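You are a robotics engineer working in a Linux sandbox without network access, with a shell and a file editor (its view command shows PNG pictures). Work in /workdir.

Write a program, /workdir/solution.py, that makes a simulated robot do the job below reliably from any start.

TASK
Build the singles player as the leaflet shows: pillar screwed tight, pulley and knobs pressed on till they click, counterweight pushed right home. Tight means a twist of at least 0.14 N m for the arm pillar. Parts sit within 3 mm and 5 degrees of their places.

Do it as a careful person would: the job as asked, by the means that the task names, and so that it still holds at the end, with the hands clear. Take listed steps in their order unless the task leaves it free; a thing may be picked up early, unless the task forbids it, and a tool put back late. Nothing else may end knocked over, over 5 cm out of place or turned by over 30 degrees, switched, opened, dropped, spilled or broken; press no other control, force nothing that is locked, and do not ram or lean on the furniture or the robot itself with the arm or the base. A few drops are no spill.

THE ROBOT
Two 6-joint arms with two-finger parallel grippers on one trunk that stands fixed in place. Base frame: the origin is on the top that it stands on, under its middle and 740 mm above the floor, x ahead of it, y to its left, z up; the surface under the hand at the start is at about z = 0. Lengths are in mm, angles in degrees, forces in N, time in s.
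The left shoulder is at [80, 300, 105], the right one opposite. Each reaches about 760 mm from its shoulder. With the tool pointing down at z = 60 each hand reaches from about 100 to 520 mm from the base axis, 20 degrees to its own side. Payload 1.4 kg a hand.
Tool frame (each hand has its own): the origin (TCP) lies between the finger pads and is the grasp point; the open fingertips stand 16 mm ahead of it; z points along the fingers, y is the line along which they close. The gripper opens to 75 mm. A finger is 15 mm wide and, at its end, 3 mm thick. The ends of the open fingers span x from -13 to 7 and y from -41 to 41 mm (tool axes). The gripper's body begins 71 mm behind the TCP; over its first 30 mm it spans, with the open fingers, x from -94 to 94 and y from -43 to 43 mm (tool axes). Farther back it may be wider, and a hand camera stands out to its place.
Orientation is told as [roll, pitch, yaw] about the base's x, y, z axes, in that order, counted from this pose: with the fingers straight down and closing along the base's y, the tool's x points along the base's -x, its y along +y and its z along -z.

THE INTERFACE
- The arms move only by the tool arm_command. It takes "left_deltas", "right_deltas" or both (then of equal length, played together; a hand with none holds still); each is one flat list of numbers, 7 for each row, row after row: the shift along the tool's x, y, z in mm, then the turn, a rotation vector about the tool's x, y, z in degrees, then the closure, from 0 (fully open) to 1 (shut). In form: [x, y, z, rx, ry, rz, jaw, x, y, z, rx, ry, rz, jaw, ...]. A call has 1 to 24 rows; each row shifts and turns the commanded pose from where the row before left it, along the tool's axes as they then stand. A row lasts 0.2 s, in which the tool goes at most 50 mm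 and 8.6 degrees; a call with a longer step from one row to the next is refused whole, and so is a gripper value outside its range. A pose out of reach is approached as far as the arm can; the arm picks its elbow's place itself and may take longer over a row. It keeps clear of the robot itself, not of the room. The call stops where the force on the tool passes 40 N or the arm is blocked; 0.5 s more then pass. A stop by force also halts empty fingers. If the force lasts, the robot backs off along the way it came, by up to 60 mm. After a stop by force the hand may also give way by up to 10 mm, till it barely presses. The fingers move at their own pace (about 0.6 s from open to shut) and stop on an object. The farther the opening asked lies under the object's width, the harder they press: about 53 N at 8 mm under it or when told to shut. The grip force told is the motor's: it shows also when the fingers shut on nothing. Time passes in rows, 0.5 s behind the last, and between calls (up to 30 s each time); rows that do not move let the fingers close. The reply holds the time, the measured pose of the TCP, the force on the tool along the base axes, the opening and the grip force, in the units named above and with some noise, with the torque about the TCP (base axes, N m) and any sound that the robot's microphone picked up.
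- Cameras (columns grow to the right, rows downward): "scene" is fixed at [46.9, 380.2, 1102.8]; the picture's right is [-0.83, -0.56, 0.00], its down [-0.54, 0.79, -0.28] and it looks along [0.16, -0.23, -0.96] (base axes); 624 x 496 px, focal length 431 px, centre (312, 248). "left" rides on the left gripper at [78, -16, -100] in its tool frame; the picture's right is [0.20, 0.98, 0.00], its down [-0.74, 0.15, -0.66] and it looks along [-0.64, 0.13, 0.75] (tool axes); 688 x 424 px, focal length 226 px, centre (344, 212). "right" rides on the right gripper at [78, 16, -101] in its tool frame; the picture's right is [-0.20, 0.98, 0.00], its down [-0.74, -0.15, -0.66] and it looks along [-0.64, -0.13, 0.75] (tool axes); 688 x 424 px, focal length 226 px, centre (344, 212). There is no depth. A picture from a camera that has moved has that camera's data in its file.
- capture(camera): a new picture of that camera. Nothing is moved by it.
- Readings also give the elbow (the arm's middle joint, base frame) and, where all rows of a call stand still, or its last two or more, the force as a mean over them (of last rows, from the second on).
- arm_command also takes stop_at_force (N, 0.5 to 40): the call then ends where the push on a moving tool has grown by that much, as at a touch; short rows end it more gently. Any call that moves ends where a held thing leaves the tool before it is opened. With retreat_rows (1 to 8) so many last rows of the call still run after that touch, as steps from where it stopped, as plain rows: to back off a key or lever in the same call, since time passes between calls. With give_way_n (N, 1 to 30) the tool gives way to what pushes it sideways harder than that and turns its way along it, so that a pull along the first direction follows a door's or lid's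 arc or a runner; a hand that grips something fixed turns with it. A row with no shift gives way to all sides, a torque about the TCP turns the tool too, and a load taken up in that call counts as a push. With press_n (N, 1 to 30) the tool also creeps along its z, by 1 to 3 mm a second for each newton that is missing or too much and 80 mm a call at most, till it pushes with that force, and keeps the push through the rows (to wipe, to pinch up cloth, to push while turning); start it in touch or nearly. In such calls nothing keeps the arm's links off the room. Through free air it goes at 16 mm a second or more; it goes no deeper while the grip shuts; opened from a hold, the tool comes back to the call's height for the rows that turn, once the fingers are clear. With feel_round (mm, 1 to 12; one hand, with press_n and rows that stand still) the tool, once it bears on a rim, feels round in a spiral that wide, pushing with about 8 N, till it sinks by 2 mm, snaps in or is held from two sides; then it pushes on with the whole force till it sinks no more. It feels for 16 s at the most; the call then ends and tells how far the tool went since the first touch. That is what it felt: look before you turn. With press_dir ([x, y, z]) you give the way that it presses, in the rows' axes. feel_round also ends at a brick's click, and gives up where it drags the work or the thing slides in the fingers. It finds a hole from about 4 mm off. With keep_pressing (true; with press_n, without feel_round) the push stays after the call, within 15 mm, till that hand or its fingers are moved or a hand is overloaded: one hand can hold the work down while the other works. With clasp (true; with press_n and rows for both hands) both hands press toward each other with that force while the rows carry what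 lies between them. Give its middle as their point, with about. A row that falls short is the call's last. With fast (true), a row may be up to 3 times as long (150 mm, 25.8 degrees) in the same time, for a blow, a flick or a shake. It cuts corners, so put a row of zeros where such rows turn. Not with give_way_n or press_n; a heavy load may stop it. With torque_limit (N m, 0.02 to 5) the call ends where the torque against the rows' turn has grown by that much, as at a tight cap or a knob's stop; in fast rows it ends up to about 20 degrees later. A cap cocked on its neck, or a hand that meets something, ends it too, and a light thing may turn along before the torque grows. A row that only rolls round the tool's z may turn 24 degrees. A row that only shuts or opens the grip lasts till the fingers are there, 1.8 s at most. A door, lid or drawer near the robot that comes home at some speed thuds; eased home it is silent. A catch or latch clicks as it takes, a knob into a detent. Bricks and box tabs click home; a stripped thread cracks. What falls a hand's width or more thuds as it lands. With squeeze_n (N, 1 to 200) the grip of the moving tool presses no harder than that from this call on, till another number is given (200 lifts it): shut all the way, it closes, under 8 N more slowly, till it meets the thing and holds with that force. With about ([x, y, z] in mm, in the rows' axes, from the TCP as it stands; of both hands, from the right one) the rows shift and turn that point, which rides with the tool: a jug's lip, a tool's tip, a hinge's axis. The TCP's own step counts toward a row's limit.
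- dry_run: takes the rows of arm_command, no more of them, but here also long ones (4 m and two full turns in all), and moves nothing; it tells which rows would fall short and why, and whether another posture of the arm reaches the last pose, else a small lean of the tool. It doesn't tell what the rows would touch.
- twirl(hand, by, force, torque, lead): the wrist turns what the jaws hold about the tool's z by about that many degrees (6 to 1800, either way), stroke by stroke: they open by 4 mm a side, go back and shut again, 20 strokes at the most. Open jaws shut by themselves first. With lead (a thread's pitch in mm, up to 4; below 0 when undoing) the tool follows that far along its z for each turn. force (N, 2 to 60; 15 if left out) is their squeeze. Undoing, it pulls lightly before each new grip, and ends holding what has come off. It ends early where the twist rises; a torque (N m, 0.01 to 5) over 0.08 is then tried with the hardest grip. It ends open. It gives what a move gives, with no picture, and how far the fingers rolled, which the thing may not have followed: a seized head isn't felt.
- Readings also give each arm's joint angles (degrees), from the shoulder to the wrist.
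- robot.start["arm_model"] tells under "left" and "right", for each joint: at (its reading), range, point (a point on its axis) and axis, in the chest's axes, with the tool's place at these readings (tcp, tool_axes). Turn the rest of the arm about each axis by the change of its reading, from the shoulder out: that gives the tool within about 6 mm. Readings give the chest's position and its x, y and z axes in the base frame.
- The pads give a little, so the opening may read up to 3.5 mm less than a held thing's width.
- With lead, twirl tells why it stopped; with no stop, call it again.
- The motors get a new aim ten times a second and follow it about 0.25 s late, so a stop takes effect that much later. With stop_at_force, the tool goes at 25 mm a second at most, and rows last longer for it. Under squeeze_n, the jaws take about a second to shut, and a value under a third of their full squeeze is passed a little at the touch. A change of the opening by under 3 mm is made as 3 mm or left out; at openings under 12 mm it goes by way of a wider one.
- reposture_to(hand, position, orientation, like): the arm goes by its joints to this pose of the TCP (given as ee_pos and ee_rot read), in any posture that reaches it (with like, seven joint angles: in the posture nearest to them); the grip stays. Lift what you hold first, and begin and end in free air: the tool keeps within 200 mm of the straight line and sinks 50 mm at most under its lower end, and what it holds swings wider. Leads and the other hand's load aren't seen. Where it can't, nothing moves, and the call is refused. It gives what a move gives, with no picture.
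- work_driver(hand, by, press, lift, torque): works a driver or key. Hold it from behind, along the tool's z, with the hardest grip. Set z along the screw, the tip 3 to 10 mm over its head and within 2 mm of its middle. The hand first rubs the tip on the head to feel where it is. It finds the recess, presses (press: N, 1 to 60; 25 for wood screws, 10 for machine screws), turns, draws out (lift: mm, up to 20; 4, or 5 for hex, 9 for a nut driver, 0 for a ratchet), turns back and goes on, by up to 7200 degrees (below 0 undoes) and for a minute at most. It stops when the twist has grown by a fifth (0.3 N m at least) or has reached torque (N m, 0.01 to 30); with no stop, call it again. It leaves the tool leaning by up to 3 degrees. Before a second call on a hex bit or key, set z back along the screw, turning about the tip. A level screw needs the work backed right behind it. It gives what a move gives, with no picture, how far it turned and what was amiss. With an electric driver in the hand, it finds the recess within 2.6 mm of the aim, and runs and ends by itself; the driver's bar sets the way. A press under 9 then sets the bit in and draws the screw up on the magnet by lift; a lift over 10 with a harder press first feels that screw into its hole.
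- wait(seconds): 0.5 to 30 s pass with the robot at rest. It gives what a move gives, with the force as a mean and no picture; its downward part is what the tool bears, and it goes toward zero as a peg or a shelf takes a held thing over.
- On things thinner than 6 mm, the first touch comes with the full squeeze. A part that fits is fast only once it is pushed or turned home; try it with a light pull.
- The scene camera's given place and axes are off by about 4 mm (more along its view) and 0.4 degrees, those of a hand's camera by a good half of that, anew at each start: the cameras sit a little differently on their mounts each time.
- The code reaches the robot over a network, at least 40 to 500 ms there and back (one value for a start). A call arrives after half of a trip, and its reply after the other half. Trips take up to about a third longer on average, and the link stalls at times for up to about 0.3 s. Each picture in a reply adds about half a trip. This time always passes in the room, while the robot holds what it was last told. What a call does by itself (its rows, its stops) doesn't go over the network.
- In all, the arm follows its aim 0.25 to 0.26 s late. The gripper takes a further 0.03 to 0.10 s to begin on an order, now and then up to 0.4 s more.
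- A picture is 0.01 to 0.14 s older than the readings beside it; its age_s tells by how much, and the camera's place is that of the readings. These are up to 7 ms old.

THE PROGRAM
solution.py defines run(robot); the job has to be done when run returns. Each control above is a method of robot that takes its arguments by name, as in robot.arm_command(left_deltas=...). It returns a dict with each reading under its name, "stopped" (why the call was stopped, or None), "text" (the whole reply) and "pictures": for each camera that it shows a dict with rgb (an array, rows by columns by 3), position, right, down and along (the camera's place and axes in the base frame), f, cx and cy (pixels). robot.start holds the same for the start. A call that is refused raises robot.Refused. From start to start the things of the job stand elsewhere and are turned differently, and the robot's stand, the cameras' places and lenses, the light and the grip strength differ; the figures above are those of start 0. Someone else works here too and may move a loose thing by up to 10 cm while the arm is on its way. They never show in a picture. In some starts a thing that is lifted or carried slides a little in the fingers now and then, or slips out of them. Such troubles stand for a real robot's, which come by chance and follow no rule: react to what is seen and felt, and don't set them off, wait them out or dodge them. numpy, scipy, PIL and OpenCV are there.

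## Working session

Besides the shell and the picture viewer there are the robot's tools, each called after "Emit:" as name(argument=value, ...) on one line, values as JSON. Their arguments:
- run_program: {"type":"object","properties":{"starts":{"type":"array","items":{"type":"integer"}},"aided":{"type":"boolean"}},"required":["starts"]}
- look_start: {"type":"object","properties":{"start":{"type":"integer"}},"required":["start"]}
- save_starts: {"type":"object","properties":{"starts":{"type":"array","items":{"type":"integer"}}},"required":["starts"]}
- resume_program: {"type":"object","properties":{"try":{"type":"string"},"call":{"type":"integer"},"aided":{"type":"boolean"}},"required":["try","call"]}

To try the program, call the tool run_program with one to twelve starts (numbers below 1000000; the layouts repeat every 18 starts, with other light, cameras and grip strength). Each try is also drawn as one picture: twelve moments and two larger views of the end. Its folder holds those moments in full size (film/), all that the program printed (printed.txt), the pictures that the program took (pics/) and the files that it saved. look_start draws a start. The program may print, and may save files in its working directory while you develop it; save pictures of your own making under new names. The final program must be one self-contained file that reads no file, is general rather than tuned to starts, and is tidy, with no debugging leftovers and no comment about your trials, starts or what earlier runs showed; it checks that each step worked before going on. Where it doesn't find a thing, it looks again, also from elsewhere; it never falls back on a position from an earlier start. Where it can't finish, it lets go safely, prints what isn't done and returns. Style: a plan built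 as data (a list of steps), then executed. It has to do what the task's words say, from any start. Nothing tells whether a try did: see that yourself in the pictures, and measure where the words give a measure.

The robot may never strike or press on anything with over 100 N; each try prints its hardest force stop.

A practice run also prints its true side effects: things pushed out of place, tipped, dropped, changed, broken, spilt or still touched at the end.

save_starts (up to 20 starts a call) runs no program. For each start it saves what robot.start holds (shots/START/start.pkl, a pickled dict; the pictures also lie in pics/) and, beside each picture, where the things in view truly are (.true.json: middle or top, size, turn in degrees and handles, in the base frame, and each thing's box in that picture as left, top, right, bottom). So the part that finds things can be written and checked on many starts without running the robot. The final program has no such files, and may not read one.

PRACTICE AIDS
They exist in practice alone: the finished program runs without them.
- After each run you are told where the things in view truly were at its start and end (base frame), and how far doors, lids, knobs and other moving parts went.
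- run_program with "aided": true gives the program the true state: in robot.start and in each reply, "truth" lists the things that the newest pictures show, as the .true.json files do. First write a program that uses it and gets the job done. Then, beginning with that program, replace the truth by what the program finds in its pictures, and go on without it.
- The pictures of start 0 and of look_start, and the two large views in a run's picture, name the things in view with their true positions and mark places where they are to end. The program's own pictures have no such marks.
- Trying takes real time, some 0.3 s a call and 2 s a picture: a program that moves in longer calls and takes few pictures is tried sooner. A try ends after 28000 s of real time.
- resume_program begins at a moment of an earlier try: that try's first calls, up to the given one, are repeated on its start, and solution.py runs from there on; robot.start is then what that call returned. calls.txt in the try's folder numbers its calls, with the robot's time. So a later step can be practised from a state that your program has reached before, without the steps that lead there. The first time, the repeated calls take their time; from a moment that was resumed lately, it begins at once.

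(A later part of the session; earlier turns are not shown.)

View /workdir/dev/s269.png

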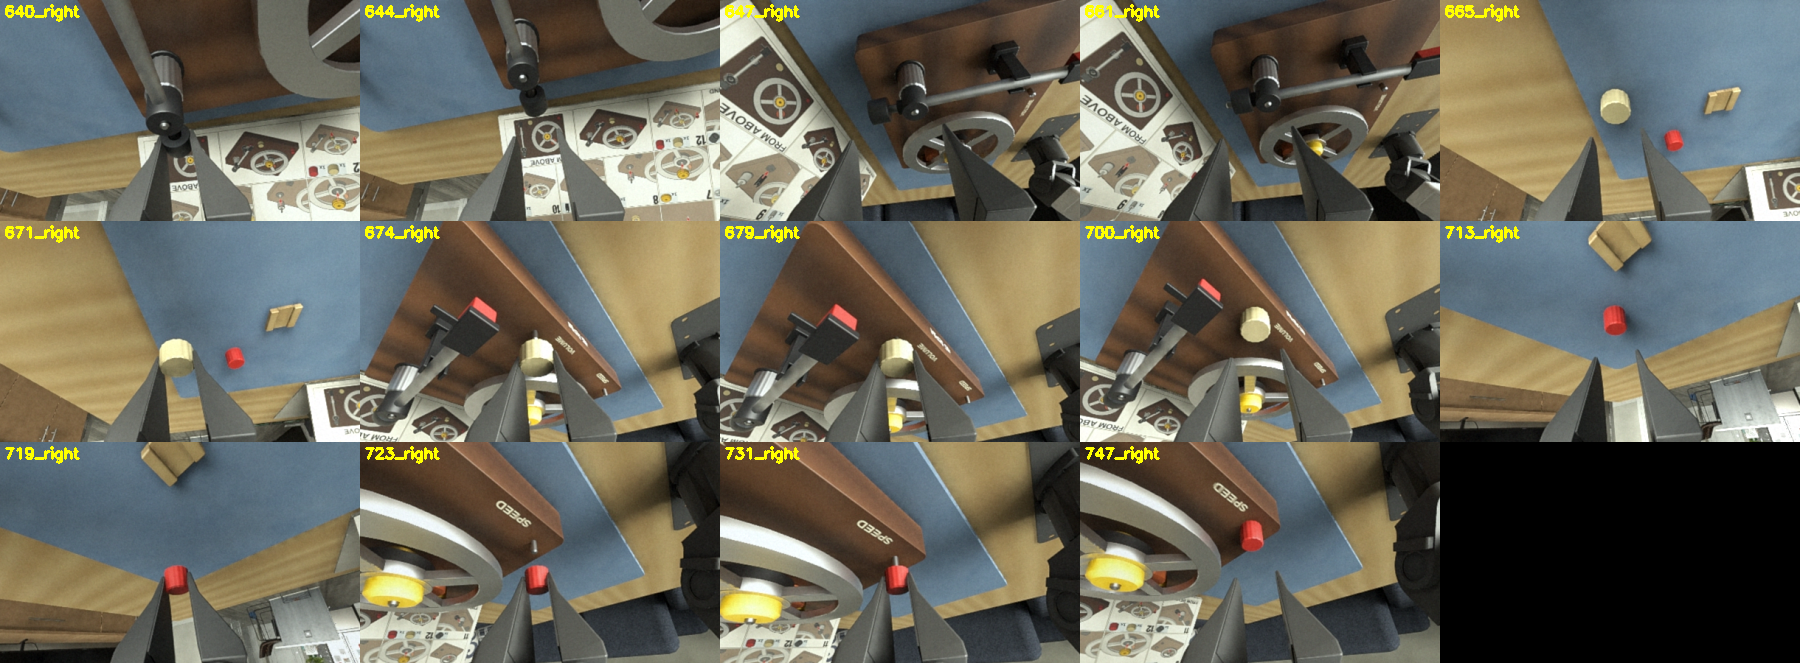

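View /workdir/dev/s273.png

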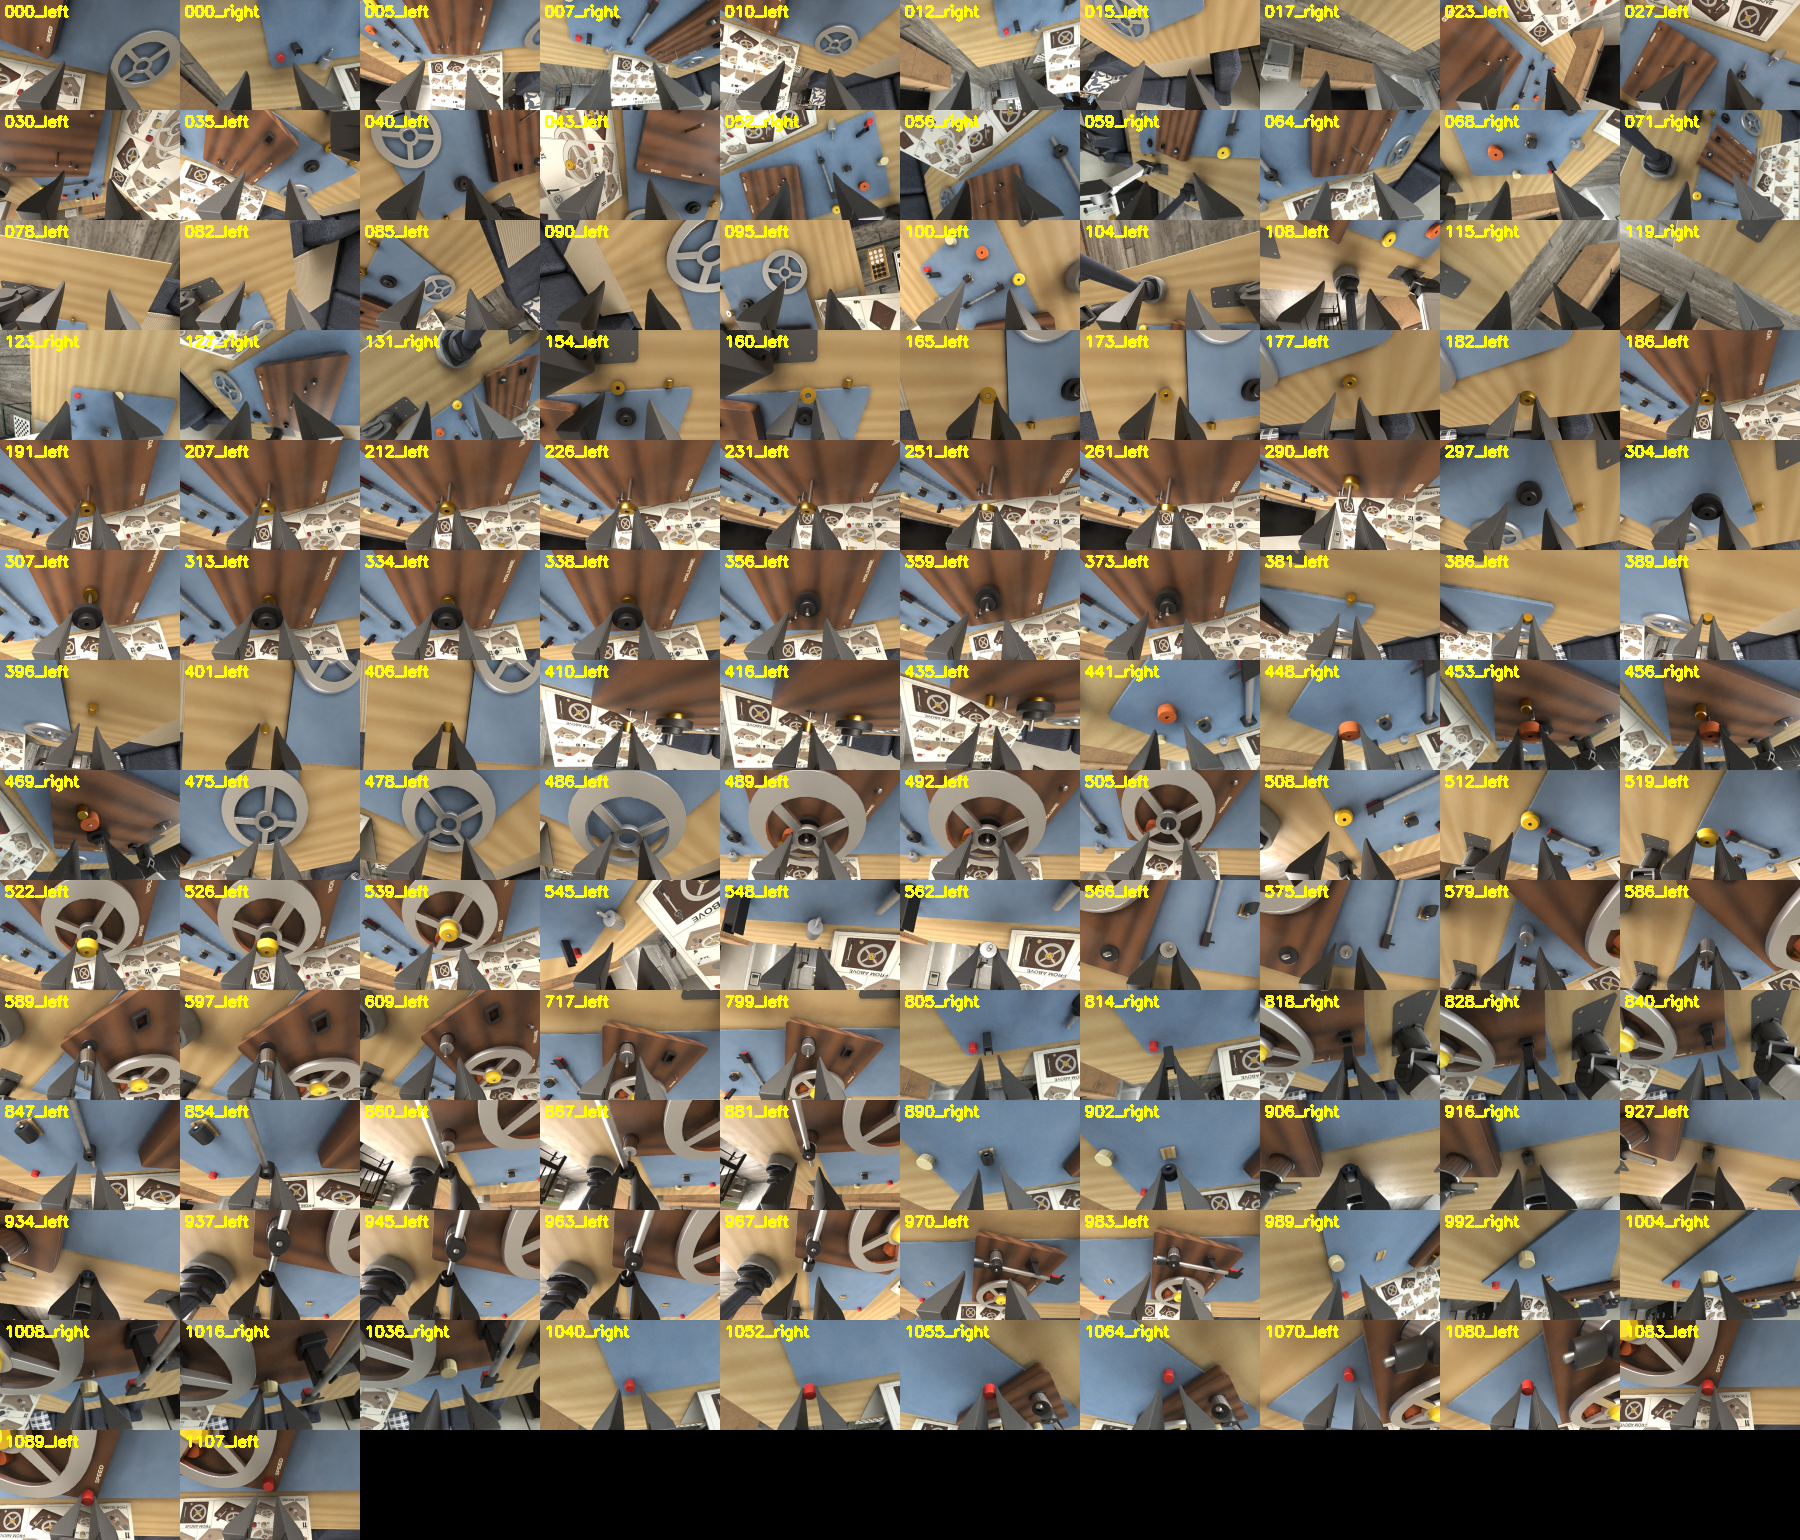

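View /workdir/dev/s268.png

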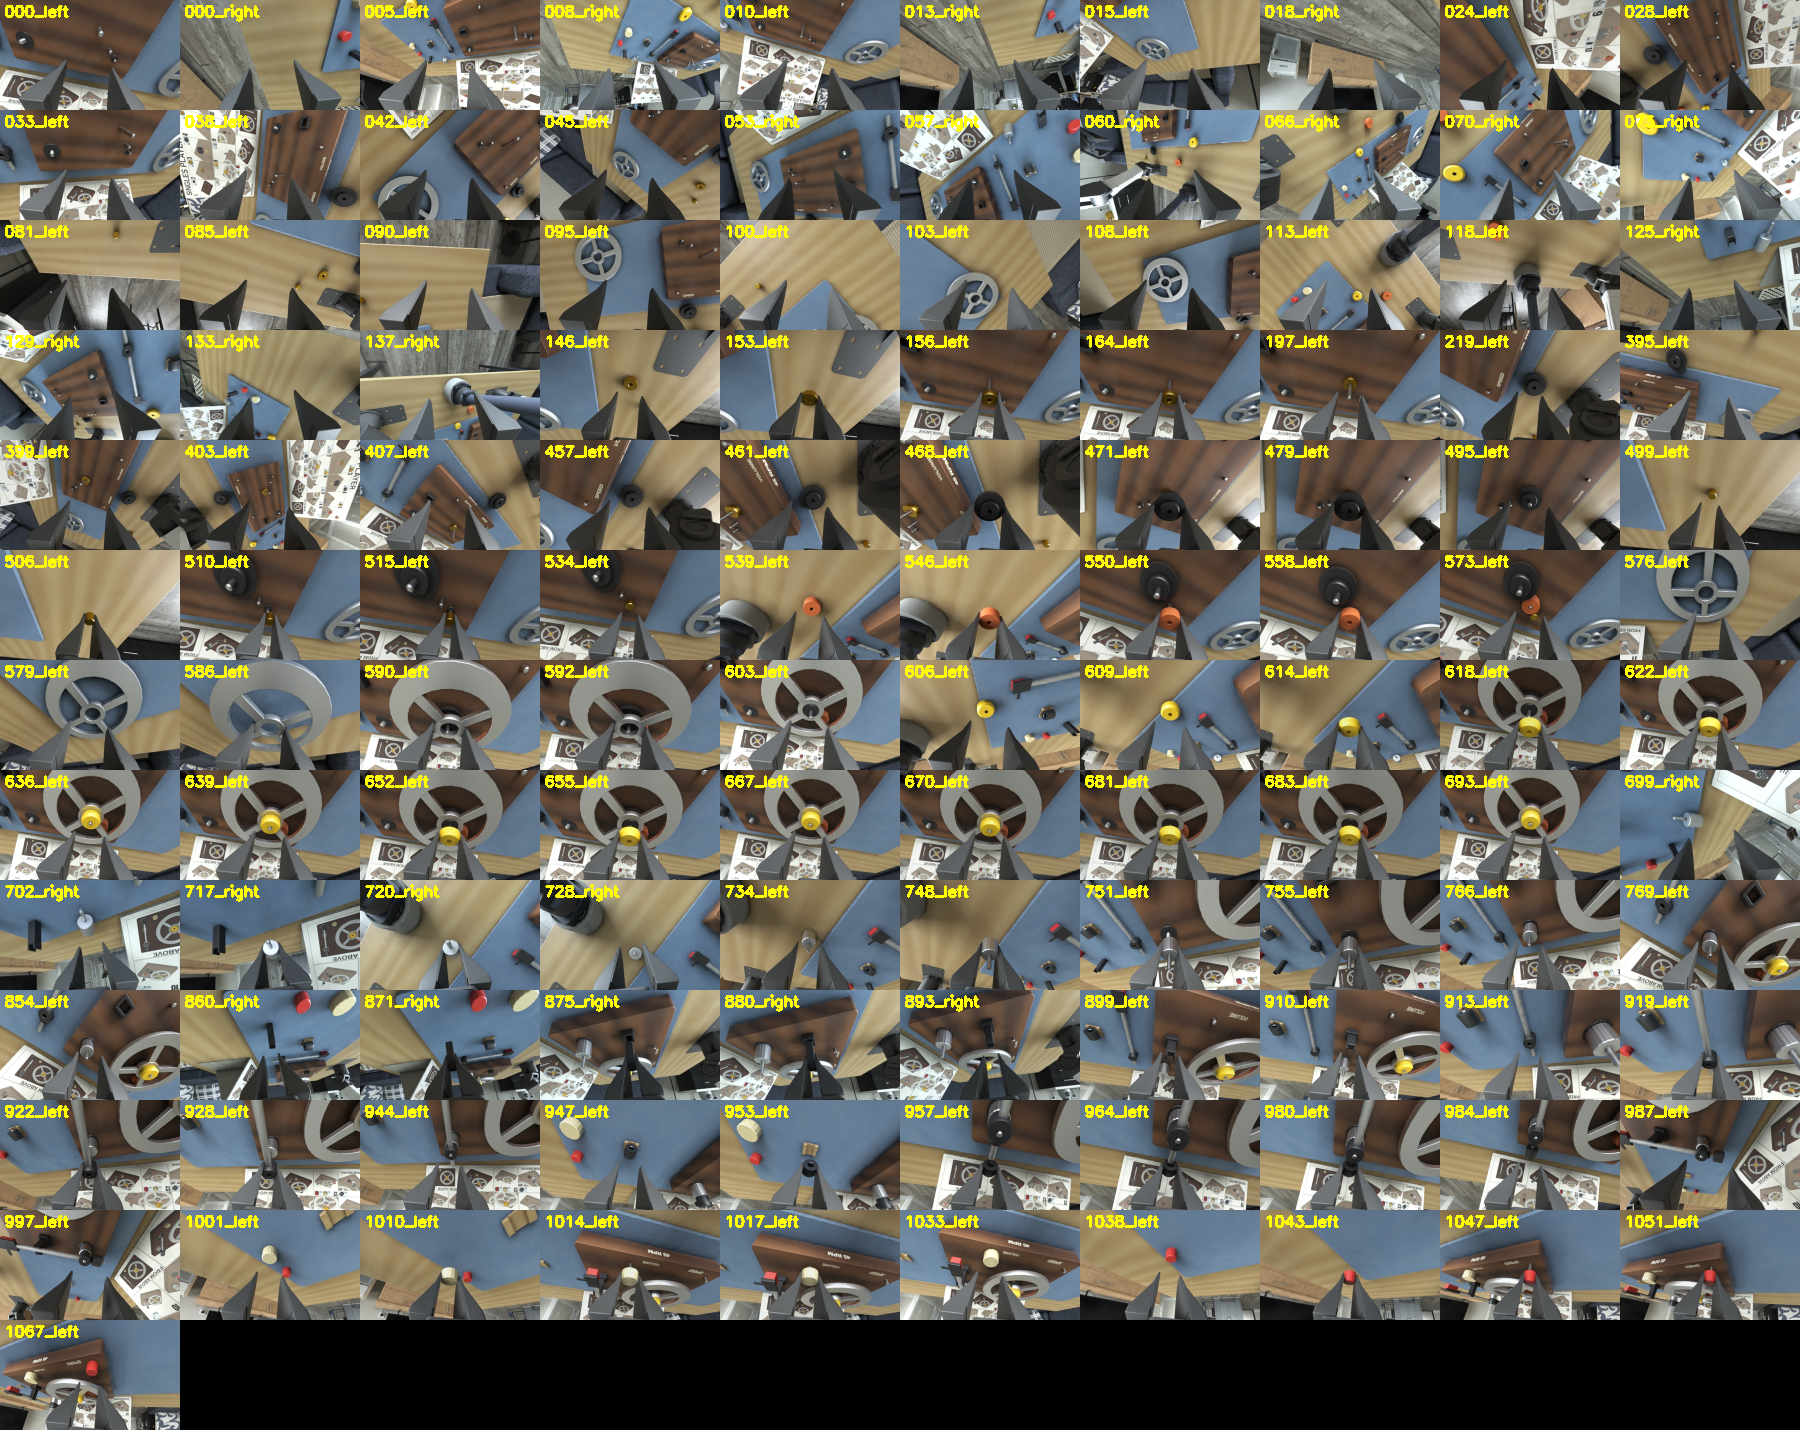

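View /workdir/dev/s266.png

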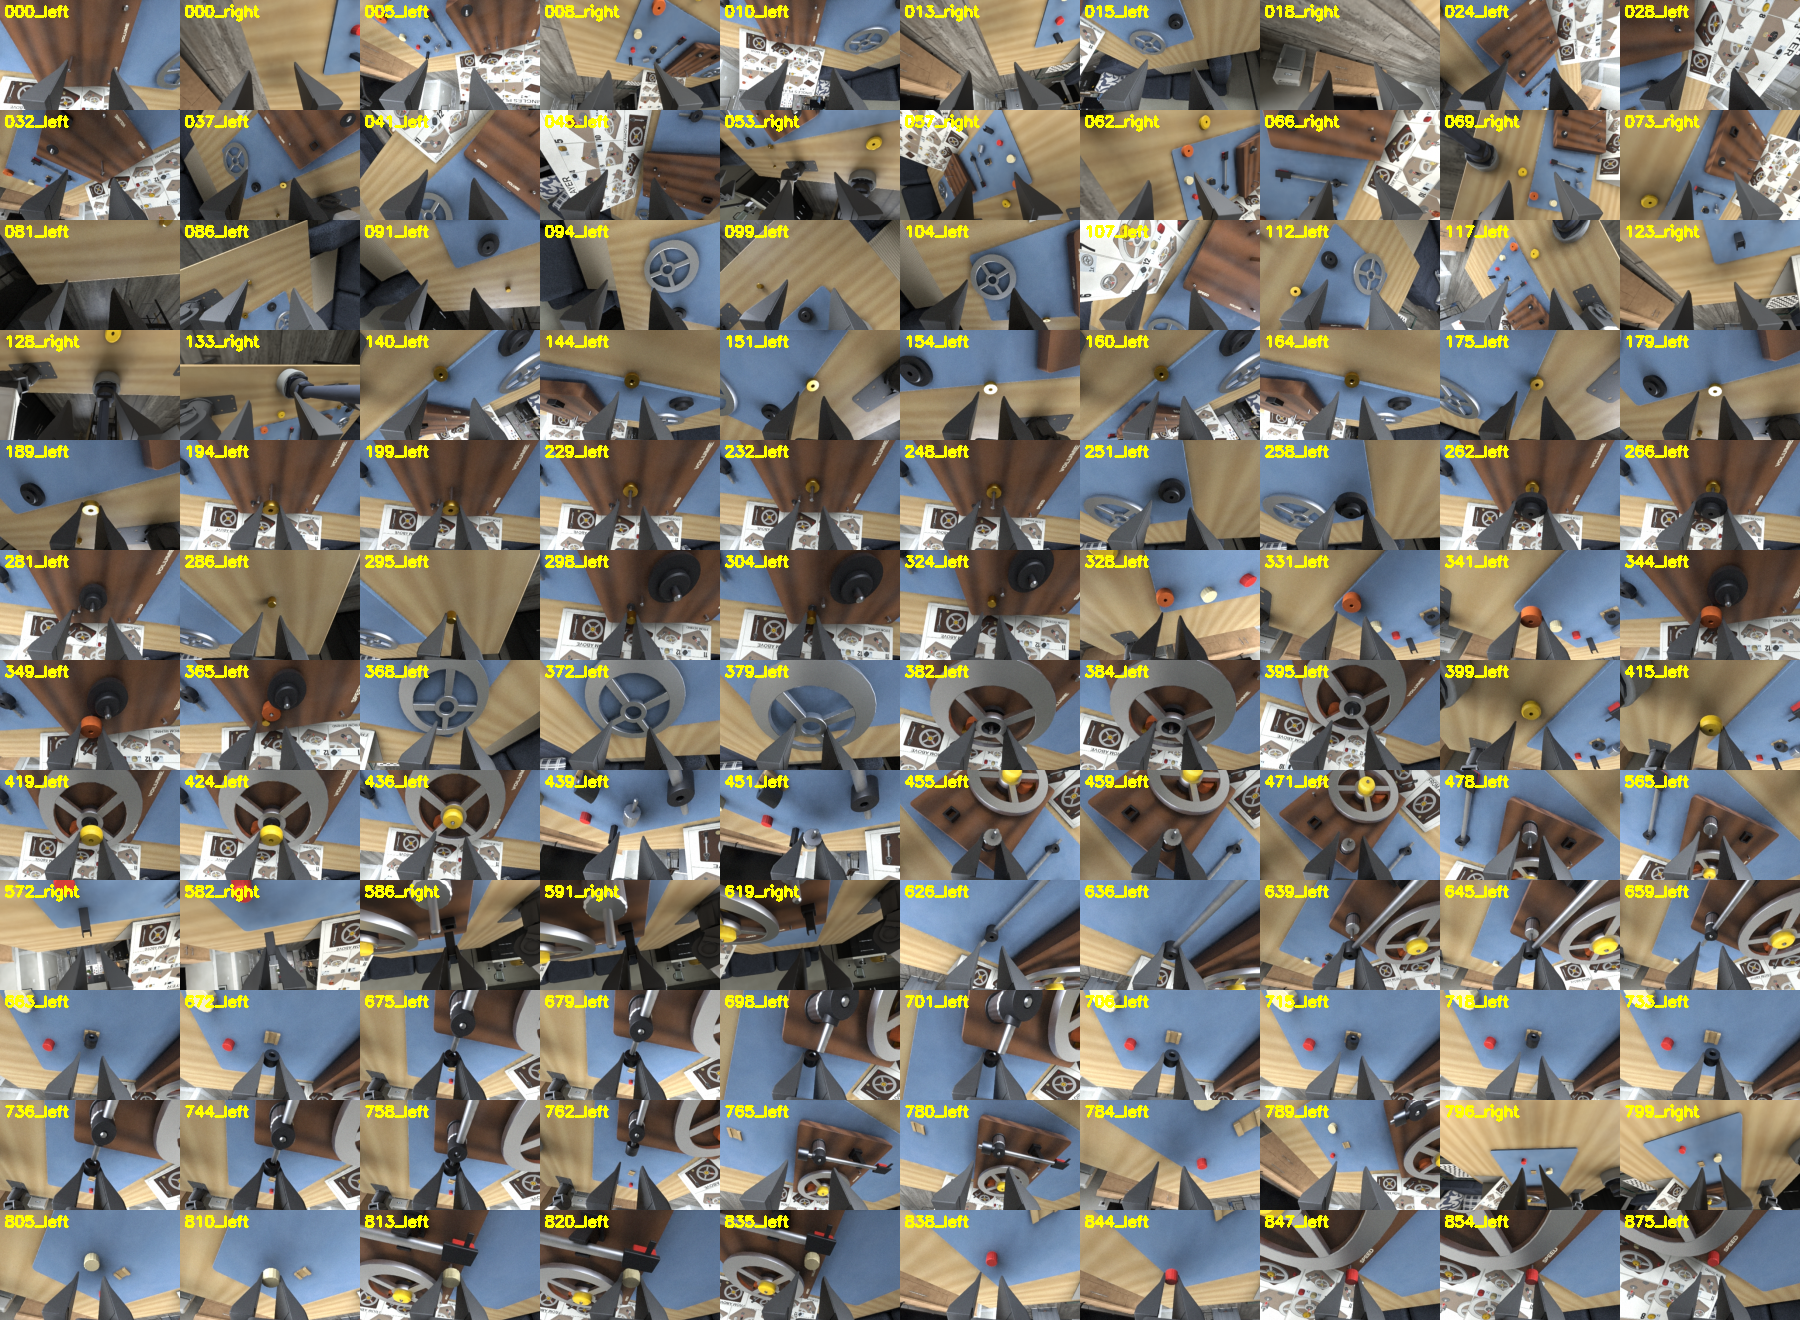

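```bash
cd /workdir; sed -n 160,375p runs/042_start268/calls.txt | awk '{printf "%s:%s:%s  ", $1,$2,substr($4,1,4)} END{print ""}' | fold -w 220; ls runs/042_start268/film; ls runs/042_start268/pics | grep -E '^(19|2|3|4)[0-9]+_.*png'; cat src/d_arm.py
```

```text
160:363.7:arm_  161:365.1:arm_  162:366.6:arm_  163:368.0:arm_  164:369.7:arm_  165:371.5:arm_  166:371.8:capt  167:372.9:dry_  168:373.3:dry_  169:373.7:dry_  170:374.1:dry_  171:374.4:dry_  172:374.7:dry_  173:375.0:dr
y_  174:375.4:dry_  175:375.9:dry_  176:376.2:dry_  177:376.6:dry_  178:376.9:dry_  179:377.2:dry_  180:377.6:dry_  181:377.9:dry_  182:378.4:dry_  183:378.6:dry_  184:379.0:dry_  185:384.7:arm_  186:385.9:arm_  187:386.
2:capt  188:386.8:dry_  189:387.9:arm_  190:389.2:arm_  191:391.0:arm_  192:391.6:dry_  193:391.9:dry_  194:392.3:dry_  195:392.6:dry_  196:392.9:dry_  197:393.4:dry_  198:393.8:dry_  199:394.1:dry_  200:394.5:dry_  201:
394.9:dry_  202:395.2:dry_  203:395.5:dry_  204:395.8:dry_  205:396.1:dry_  206:396.4:dry_  207:396.8:dry_  208:397.1:dry_  209:397.5:dry_  210:397.8:dry_  211:398.1:dry_  212:398.5:dry_  213:398.8:dry_  214:399.2:dry_  
215:399.5:dry_  216:399.9:dry_  217:400.3:dry_  218:400.7:dry_  219:401.0:dry_  220:401.4:dry_  221:401.8:dry_  222:402.1:dry_  223:402.4:dry_  224:402.7:dry_  225:403.0:dry_  226:403.4:dry_  227:403.7:dry_  228:404.0:dr
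y_  229:404.4:dry_  230:404.8:dry_  231:405.1:dry_  232:405.6:dry_  233:406.0:dry_  234:406.5:dry_  235:406.9:dry_  236:407.3:dry_  237:407.7:dry_  238:408.1:dry_  239:408.5:dry_  240:408.9:dry_  241:409.4:dry_  242:409.
7:dry_  243:410.1:dry_  244:410.5:dry_  245:410.9:dry_  246:411.3:dry_  247:411.7:dry_  248:412.1:dry_  249:412.5:dry_  250:412.9:dry_  251:413.2:dry_  252:413.6:dry_  253:414.0:dry_  254:414.4:dry_  255:414.8:dry_  256:
415.2:dry_  257:415.6:dry_  258:416.0:dry_  259:416.4:dry_  260:416.9:dry_  261:417.2:dry_  262:417.6:dry_  263:418.1:dry_  264:418.5:dry_  265:418.9:dry_  266:419.3:dry_  267:419.7:dry_  268:420.1:dry_  269:420.4:dry_  
270:420.9:dry_  271:421.3:dry_  272:421.7:dry_  273:422.1:dry_  274:422.5:dry_  275:422.9:dry_  276:423.2:dry_  277:423.6:dry_  278:424.0:dry_  279:424.4:dry_  280:424.8:dry_  281:425.2:dry_  282:425.5:dry_  283:425.9:dr
y_  284:426.4:dry_  285:426.7:dry_  286:427.1:dry_  287:427.4:dry_  288:427.7:dry_  289:428.1:dry_  290:428.4:dry_  291:428.7:dry_  292:429.0:dry_  293:429.4:dry_  294:429.8:dry_  295:430.1:dry_  296:430.5:dry_  297:430.
8:dry_  298:431.3:dry_  299:431.7:dry_  300:432.1:dry_  301:432.5:dry_  302:432.8:dry_  303:433.2:dry_  304:433.6:dry_  305:434.0:dry_  306:434.4:dry_  307:434.8:dry_  308:435.2:dry_  309:435.6:dry_  310:436.0:dry_  311:
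436.4:dry_  312:436.8:dry_  313:437.2:dry_  314:437.6:dry_  315:437.9:dry_  316:438.4:dry_  317:438.8:dry_  318:439.2:dry_  319:439.5:dry_  320:439.9:dry_  321:440.3:dry_  322:440.6:dry_  323:441.1:dry_  324:441.6:dry_  
325:441.9:dry_  326:442.3:dry_  327:442.7:dry_  328:443.0:dry_  329:443.4:dry_  330:443.8:dry_  331:444.2:dry_  332:444.5:dry_  333:444.9:dry_  334:445.3:dry_  335:445.7:dry_  336:446.1:dry_  337:446.5:dry_  338:447.0:dr
y_  339:447.3:dry_  340:447.7:dry_  341:448.1:dry_  342:448.5:dry_  343:448.9:dry_  344:449.4:dry_  345:449.8:dry_  346:450.2:dry_  347:450.6:dry_  348:450.9:dry_  349:451.3:dry_  350:451.7:dry_  351:452.1:dry_  352:452.
5:dry_  353:452.9:dry_  354:454.9:arm_  355:455.9:repo  356:457.2:arm_  357:458.9:arm_  358:461.5:dry_  359:466.7:arm_  360:467.0:capt  361:467.7:dry_  362:473.2:arm_  363:473.5:capt  364:474.1:dry_  365:479.7:arm_  366:
483.7:arm_  367:484.0:capt  368:484.7:dry_  369:490.4:arm_  370:492.8:arm_  371:493.1:capt  372:494.5:dry_  373:494.8:dry_  374:495.1:dry_  375:495.5:dry_  
00_0s.png
01_38s.png
02_81s.png
03_155s.png
04_226s.png
05_362s.png
06_498s.png
07_683s.png
08_886s.png
09_1090s.png
10_1273s.png
11_1431s.png
197_left.png
219_left.png
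395_left.png
399_left.png
403_left.png
407_left.png
457_left.png
461_left.png
468_left.png
471_left.png
479_left.png
495_left.png
499_left.png


# ---------------------------------------------------------------- the arms

LOW = np.array([-148., -88, 27, -88, 2, -118])
HIGH = np.array([173., 118, 175, 88, 178, 118])
STRETCHED = 38.     # with the elbow straighter than this, the hand is hard to place
PLAY = np.array([.28, .7, .52, .4, .39, .38])      # how far friction lets each joint trail its command
STIFFNESS = np.array([80., 80, 80, 10, 10, 10])    # of the joints, in N m a radian
# How an arm differs from its readings: joint offsets, the sag of three joints, the shift and tilt of its foot.
USUAL_ERRORS = np.array([0, 0, .2, 0, 0, 0, .43, .13, .45, 0, 0, 0, -.1, -.7])
ERROR_SPREAD = np.array([1, 1, 1, 4, 3, 3, .2, .25, .3, 15, 10, 5, .5, .6])
PARKED = np.array([-50., -25, 100, 75, 90, 0])
FLEX = .2           # mm a newton that the arm bends without its readings telling
OPEN = 75.
LEEWAY = 10.        # how much nearer than their rough shapes tell the robot may let a hand come to its own arm
GRIPPER = shift(-44, 0, -166.3) @ ry(180)

# A finger, as from its inner face: a tapering blade, and a heel that flares out behind it.
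BLADE = np.array([(x, y, z) for x, thickness, z in ((7.5, 3, 15.5), (-5, 3, 15.5), (-26, 5, -3), (-53, 15, -33),
                                                    (-53, 25, -65), (8, 25, -65), (8, 25, -55)) for y in (0, thickness)])
HEEL = np.array([(x, y, z) for x, thickness, z in ((-53, 15, -33), (-94, 21, -51), (-94, 21, -65), (-53, 25, -65))
                 for y in (0, thickness)])
FINGERS = [(Solid(shape * (1, side, 1)), side) for shape in (BLADE, HEEL) for side in (1, -1)]
HAND = [Box((-94, -50, -105), (10, 50, -64), step=50), Box((-82, -38, -205), (-6, 38, -105), step=50)]
CAMERA_BODY = np.array([(x, y, z) for x in (62, 94) for y in (-33, 1) for z in (-84, -120)]
                       + [(0, y, z) for y in (-10, 10) for z in (-118, -145)])
LINKS = [rod(50, -105, 45), Box((-36, -40, 30), (36, 40, 300), step=50),
         Solid([(x, y, z) for y in (-42, 42) for x, z in ((-38, -36), (-38, 96), (40, -36), (280, 25), (280, 96))]),
         Solid([(x, y, z) for y in (-42, 42)
                for x, z in ((-40, -105), (-40, 30), (40, 30), (90, -36), (90, -110))])]

# Edges of the left gripper's two fingers that its camera sees, as from the finger's inner face.
FINGER_EDGES = {-1: [((6.8, -2.1, 14.7), (6, -7.1, -11.2)), ((6, -7.1, -11.2), (7.2, -24.5, -55.5)),
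                     ((7.8, -24.7, -62.3), (8, -4.8, -62.3)), ((-3.1, .9, 13.6), (-21.1, .7, -10.3)),
                     ((-21.1, .7, -10.3), (-40.3, .7, -52.6))],
                1: [((6.7, 2.5, 14.7), (5.9, 7.7, -10)), ((5.9, 7.7, -10), (7.3, 23.4, -53.3)),
                    ((6.6, -.7, 14.1), (7.4, 2.6, -54.2)), ((-18.7, .5, .6), (-43.1, .5, -33.8)),
                    ((7.8, -29.9, -64.2), (7.8, 22.1, -64.1))]}


class Wires(Solid):
    """Lines that show in a picture but screen nothing."""

    def hides(self, eye, points, grow=0.):
        return np.zeros(len(points), bool)


def fingers(width):
    return [finger.moved(shift(y=side * width / 2)) for finger, side in FINGERS]


def read_pose(position, orientation):
    return shift(*position) @ rz(orientation[2]) @ ry(orientation[1]) @ rx(orientation[0]) @ ry(180)


class Arm:
    """One arm: its kinematics as read and as calibrated, and moves that allow for its soft joints."""

    def __init__(self, robot, name, sounds):
        self.robot, self.name, self.side = robot, name, 1 if name == 'left' else -1
        self.camera, self.camera_body = Camera(robot, name), Solid(CAMERA_BODY * (1, self.side, 1))
        self.foot, self.errors = np.array([60., 300 * self.side]), USUAL_ERRORS
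        self.droop = np.zeros(6)        # the middle of each joint's play
        self.strain = np.zeros(6)       # how far the command leads each joint for the sake of a push
        self.jaw, self.sounds = OPEN, sounds
        self.take(robot.start)
        self.aim, self.home = self.frames(self.q)[-1], self.q
        self.rated_mount = self.mount = inv(self.aim) @ camera_pose(robot.start['pictures'][name])

    # Kinematics

    def frames(self, q):
        """The links' poses and the tool's, going by the readings alone."""
        foot = shift(*self.foot, 105) @ rz(-self.side * q[0])
        upper = foot @ shift(20) @ ry(q[1])
        fore = upper @ shift(z=264) @ ry(q[2] - 90)
        wrist = fore @ shift(245, 0, 60) @ ry(q[3] - 90)
        tool = wrist @ shift(z=-74) @ rx(self.side * (q[4] - 90)) @ rz(self.side * q[5]) @ GRIPPER
        return foot, upper, fore, wrist, tool

    def joints(self, T):
        """The inverse of frames; beyond the arm's length the elbow is straight."""
        T = T @ inv(GRIPPER)
        wrist = T[:3, 3] - (*self.foot, 105)
        azimuth = heading(wrist)
        M = rz(-azimuth) @ T
        pitch = np.arctan2(M[0, 2], M[2, 2])
        angles = self.elbow(norm(wrist[:2]) - 20 + 74 * np.sin(pitch), wrist[2] + 74 * np.cos(pitch))
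        return np.array([-self.side * azimuth, *angles, np.degrees(pitch) - sum(angles) + 180,
                         90 - self.side * np.degrees(np.arcsin(M[1, 2])), self.side * heading(M[1, 1::-1])])

    @staticmethod
    def elbow(out, up):
        """The shoulder's and the elbow's angle that put the forearm's end there."""
        fore = np.hypot(245, 60)
        cosine = np.clip((out ** 2 + up ** 2 - 264 ** 2 - fore ** 2) / (2 * 264 * fore), -1, 1)
        bend = np.arccos(cosine)
        return np.degrees([np.arctan2(out, up) - np.arctan2(fore * np.sin(bend), 264 + fore * cosine),
                           bend + np.arctan2(60, 245)])

    def offsets(self, q, errors):
        """How far the joints truly stand from their readings."""
        upper, fore, hand = np.radians(np.cumsum(q[1:4]) - (0, 90, 180))
        wrist = -1.04 * np.sin(hand)
        elbow = .1 * wrist + .44 * np.cos(fore) + .11 * np.sin(fore)
        return errors[:6] + np.r_[0, errors[6:9] * (elbow + .8 * np.sin(upper), elbow, wrist), 0, 0]

    def footing(self, errors):
        return shift(*self.foot) @ twist(np.r_[errors[9:], 0]) @ shift(*-self.foot)

    def tool(self, q=None, errors=None):
        """Where the tool truly is."""
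        q, errors = self.q if q is None else q, self.errors if errors is None else errors
        return self.footing(errors) @ self.frames(q + self.offsets(q, errors))[-1]

    def solve(self, T, spare=1.5):
        """The readings at which the tool truly is at T, or None if that is too near a joint's limit."""
        true = self.joints(inv(self.footing(self.errors)) @ T)
        q = true - self.offsets(true - self.errors[:6], self.errors)
        return q if (q > LOW + spare).all() and (q < HIGH - spare).all() else None

    def body(self, q=None, width=None):
        """The solids of the hand, and those of the links."""
        q = self.q if q is None else q
        *links, tool = self.footing(self.errors) @ self.frames(q + self.offsets(q, self.errors))
        hand = placed([*fingers(self.width if width is None else width), *HAND, self.camera_body], tool)
        return hand, [link.moved(T) for link, T in zip(LINKS, links)]

    # Commands

    def take(self, reply):
        self.q = self.joints(read_pose(reply[self.name + '_ee_pos'], reply[self.name + '_ee_rot']))
        self.width, self.stopped, self.text = reply[self.name + '_width'], reply['stopped'], reply['text']
        self.sounds += re.findall('snap|click|pop', ''.join(re.findall('heard:.*', self.text)))

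    def resign(self):
        """Gives up the commanded pose for the one that was reached, as the robot does after a stop."""
        self.aim, self.strain = self.frames(self.q)[-1], np.zeros(6)

    def send(self, aims, **options):
        """Commands these poses of the tool, in the readings' terms, one a row."""
        rows = []
        for aim in aims:
            step = untwist(inv(self.aim) @ aim)
            for left in range(int(max(norm(step[:3]) / 49, norm(step[3:]) / 8.4)) + 1, 0, -1):
                step = untwist(inv(self.aim) @ aim) / left
                rows.append([*step, 1 - self.jaw / OPEN])
                self.aim = self.aim @ twist(step)
        for i in range(0, len(rows), 24):
            self.take(self.robot.arm_command(**{self.name + '_deltas': np.ravel(rows[i:i + 24]).tolist()}, **options))
            if self.stopped or 'out of reach' in self.text:
                self.resign() if self.stopped else self.recentre()
                return False
        return True

    def allows(self, path, last):
        """Whether the robot, which keeps well clear of itself, would go through the path's last postures."""
        picks = np.unique(np.linspace(0, len(path) - 1, 20).round().astype(int))
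        aims = [self.aim, *(self.frames(path[i])[-1] for i in picks)]
        rows = [[*untwist(inv(a) @ b), 1 - self.jaw / OPEN] for a, b in zip(aims, aims[1:])]
        try:
            text = self.robot.dry_run(**{self.name + '_deltas': np.ravel(rows).tolist()})['text']
        except self.robot.Refused:
            return True
        short = re.search(r'short: row ([\d, ]+)', text)
        return not short or picks[int(re.findall(r'\d+', short[1])[-1]) - 1] < len(path) - last

    def cramped(self, q):
        """Whether the hand comes near the arm's own foot or the mast."""
        hand, links = self.body(q, OPEN)
        return Obstacles(links[:2] + MAST).room(hand, 36, 36) < 36

    def drive(self, path, strain=None, **options):
        """Takes the joints along a path, leading each by its play and, in touch, by the strain that it is to bear."""
        lead, at = np.clip(self.joints(self.aim) - self.q + self.droop - self.strain, -PLAY, PLAY) - self.droop, self.q
        self.strain = np.zeros(6) if strain is None else strain
        way, run, aims = np.zeros(6), np.zeros(6), []
        for q in path:
            moving = abs(q - at) > .04
            now = np.where(moving, np.sign(q - at), way)
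            run = np.where(now == way, run, 0) + moving * abs(q - at)
            lead = np.where(moving, now * PLAY - self.droop, lead)
            way, at = now, np.where(moving, q, at)
            aims.append(self.frames(np.clip(at + lead + self.strain, LOW + .2, HIGH - .2))[-1])
        done = self.send(aims, **options)
        if done and strain is None:
            self.droop += .4 * (run > .8) * (self.q - self.joints(self.aim) + way * PLAY - self.droop)
        return done

    def nudge(self, goal):
        """A small correction, made with the joints that can make it most exactly."""
        now = self.tool()
        lead = self.joints(self.aim) - self.q + self.droop
        J = np.array([untwist(inv(now) @ self.tool(self.q + row)) for row in np.eye(6)]).T
        scale = np.array([1, 1, 1, .6, .6, .8])
        J, miss = J * scale[:, None], untwist(inv(now) @ goal) * scale
        best = None
        for used in itertools.product((0, 1), repeat=6):
            A = J * used
            change = np.linalg.solve(A.T @ A + .3 * np.eye(6), A.T @ miss)
            doubt = np.where(lead * np.sign(change) > .3 * PLAY, .1, .2)
            cost = np.square(miss - A @ change).sum() + np.square(A * doubt).sum()
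            if best is None or cost < best[0]:
                best = cost, change
        way = np.sign(best[1])
        lead = np.where(way == 0, np.clip(lead, -.5 * PLAY, .5 * PLAY), way * np.maximum(lead * way, .65 * PLAY))
        if not self.send([self.frames(np.clip(self.q + best[1] + lead - self.droop, LOW + .2, HIGH - .2))[-1]]):
            raise Trouble(f'the {self.name} arm was stopped')

    def straight(self, goal, start=None, step=20.):
        """The joints' path for a straight move, or None if it leaves the arm's reach."""
        start = self.tool() if start is None else start
        v, swing = untwist(inv(start) @ goal), abs(self.joints(goal) - self.joints(start)).max()
        n = int(max(norm(v[:3]) / step, norm(v[3:]) / 5, swing / 3.5)) + 1
        path = [self.solve(start @ twist(v * t), .3) for t in np.r_[np.arange(1, n) / n, 1 - .2 / n, 1]]
        return None if any(q is None for q in path) else path

    def strain_for(self, force, q):
        """How far the command must lead each joint for the tool to push with that force."""
        levers = np.array([self.tool(q + row)[:3, 3] for row in np.eye(6)]) - self.tool(q)[:3, 3]
        return np.degrees(np.degrees(levers / 1000) @ force / STIFFNESS)

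    def glide(self, goal, step=20., force=None):
        """Moves the tool straight to the goal, pushing there with the force if one is given."""
        path = self.straight(goal, step=step)
        if path is None:
            raise Trouble(f'the {self.name} arm cannot reach there')
        if not self.drive(path, None if force is None else self.strain_for(force, self.q)) and force is None:
            raise Trouble(f'the {self.name} arm was stopped')

    def settle(self, goal, within):
        """Corrects the tool's pose in free air till it is within so many mm of the goal."""
        for _ in range(5):
            miss = untwist(inv(goal) @ self.tool())
            if norm(miss[:3]) < within and norm(miss[3:]) < 1.2:
                break
            self.nudge(goal)

    def off_line(self, goal, way):
        """How far the tool is beside the line that leads along `way` to the goal."""
        return norm(np.cross((self.tool() - goal)[:3, 3], way))

    def creep(self, goal, way, until):
        """Steps along `way`, closely on the line to the goal, till that is `until` mm off. Tells if it got there."""
        stalls, was = 0, np.inf
        for _ in range(18):
            miss = (goal - self.tool())[:3, 3]
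            short = miss @ way
            if short < until + .6:
                return True
            stalls, was = stalls + 1 if was - short < .3 else 0, short
            free = short > until + 4.5      # so far off, it is friction that holds the arm and not a touch
            if stalls > (4 if free else 2):
                break
            stride = (1.7 if norm(miss - short * way) < .8 else .7) + .8 * stalls * free
            self.nudge(shift(*way * (stride - short)) @ goal)
        return False

    def push(self, goal, way, most, beyond=1.5):
        """Goes on along `way` till it is past the goal, hears a snap or pushes with `most`.

        The tool keeps the goal's orientation but follows whatever guides it sideways. Gives how far it stays short.
        """
        force, was, heard = 0., None, len(self.sounds)
        for _ in range(25):
            at = self.tool()[:3, 3]
            short = (goal[:3, 3] - at) @ way + FLEX * force
            if was is not None:
                force = max(0., force + .7 * (stride - was + short))
                if short < -beyond or force > most or self.stopped or self.sounds[heard:]:
                    break
            stride, was = np.clip(short + 3, 5, 5 if was is None else 9), short
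            self.glide(shift(*at + stride * way - goal[:3, 3]) @ goal, 4, force * way)
        return short

    def ease(self):
        """Ends a push where the tool stands."""
        self.drive([self.q] * 2, np.zeros(6))

    def recentre(self):
        """Makes the present pose the commanded one, after a call that has moved the command by itself."""
        roll, pitch, yaw = Rotation.from_matrix((self.frames(self.q)[-1] @ ry(180))[:3, :3]).as_euler('xyz', degrees=True)
        self.resign()
        self.take(self.robot.reposture_to(hand=self.name, position=self.aim[:3, 3].tolist(), orientation=[roll, pitch, yaw]))

    def grip(self, width, **options):
        self.jaw = float(np.clip(width, 0, OPEN))
        self.send([self.aim], **options)

    # The hand's camera

    def look(self, beside):
        """Takes a picture; if the arm has stirred since it was last read, it waits and takes another."""
        for _ in range(4):
            view = self.camera.capture()
            if norm(view.eye - (self.frames(self.q)[-1] @ self.rated_mount)[:3, 3]) < 3:
                break
            self.take(self.robot.wait(seconds=.5))
        view.arm, view.q, view.width, view.beside = self, self.q, self.width, beside
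        self.aim_view(view)
        return view

    def aim_view(self, view):
        hand, links = self.body(view.q, view.width)
        view.T, view.screens = self.tool(view.q) @ self.mount, hand[:-1] + links[:2] + view.beside

    def find_mount(self, views):
        """Measures how the camera sits on the hand, from the open fingers in its pictures."""
        lines = [(np.array(line) + (0, side * OPEN / 2, 0)) * (1, self.side, 1)
                 for side, edges in FINGER_EDGES.items() for line in edges]
        views = [copy.copy(view) for view in views]
        for view in views:
            view.T, view.screens = self.rated_mount, []
        wires = [Wires(np.vstack(lines), lines=lines, step=2.5)]
        fits = [fit(views, wires, shift(x, y), (2.5, 2.5, 2.5, .2, .2, .2), self.rated_mount, FINE)
                for x in (-2.5, 2.5) for y in (-2, 2)]
        self.mount = inv(max(fits, key=SUPPORT).pose) @ self.rated_mount
```

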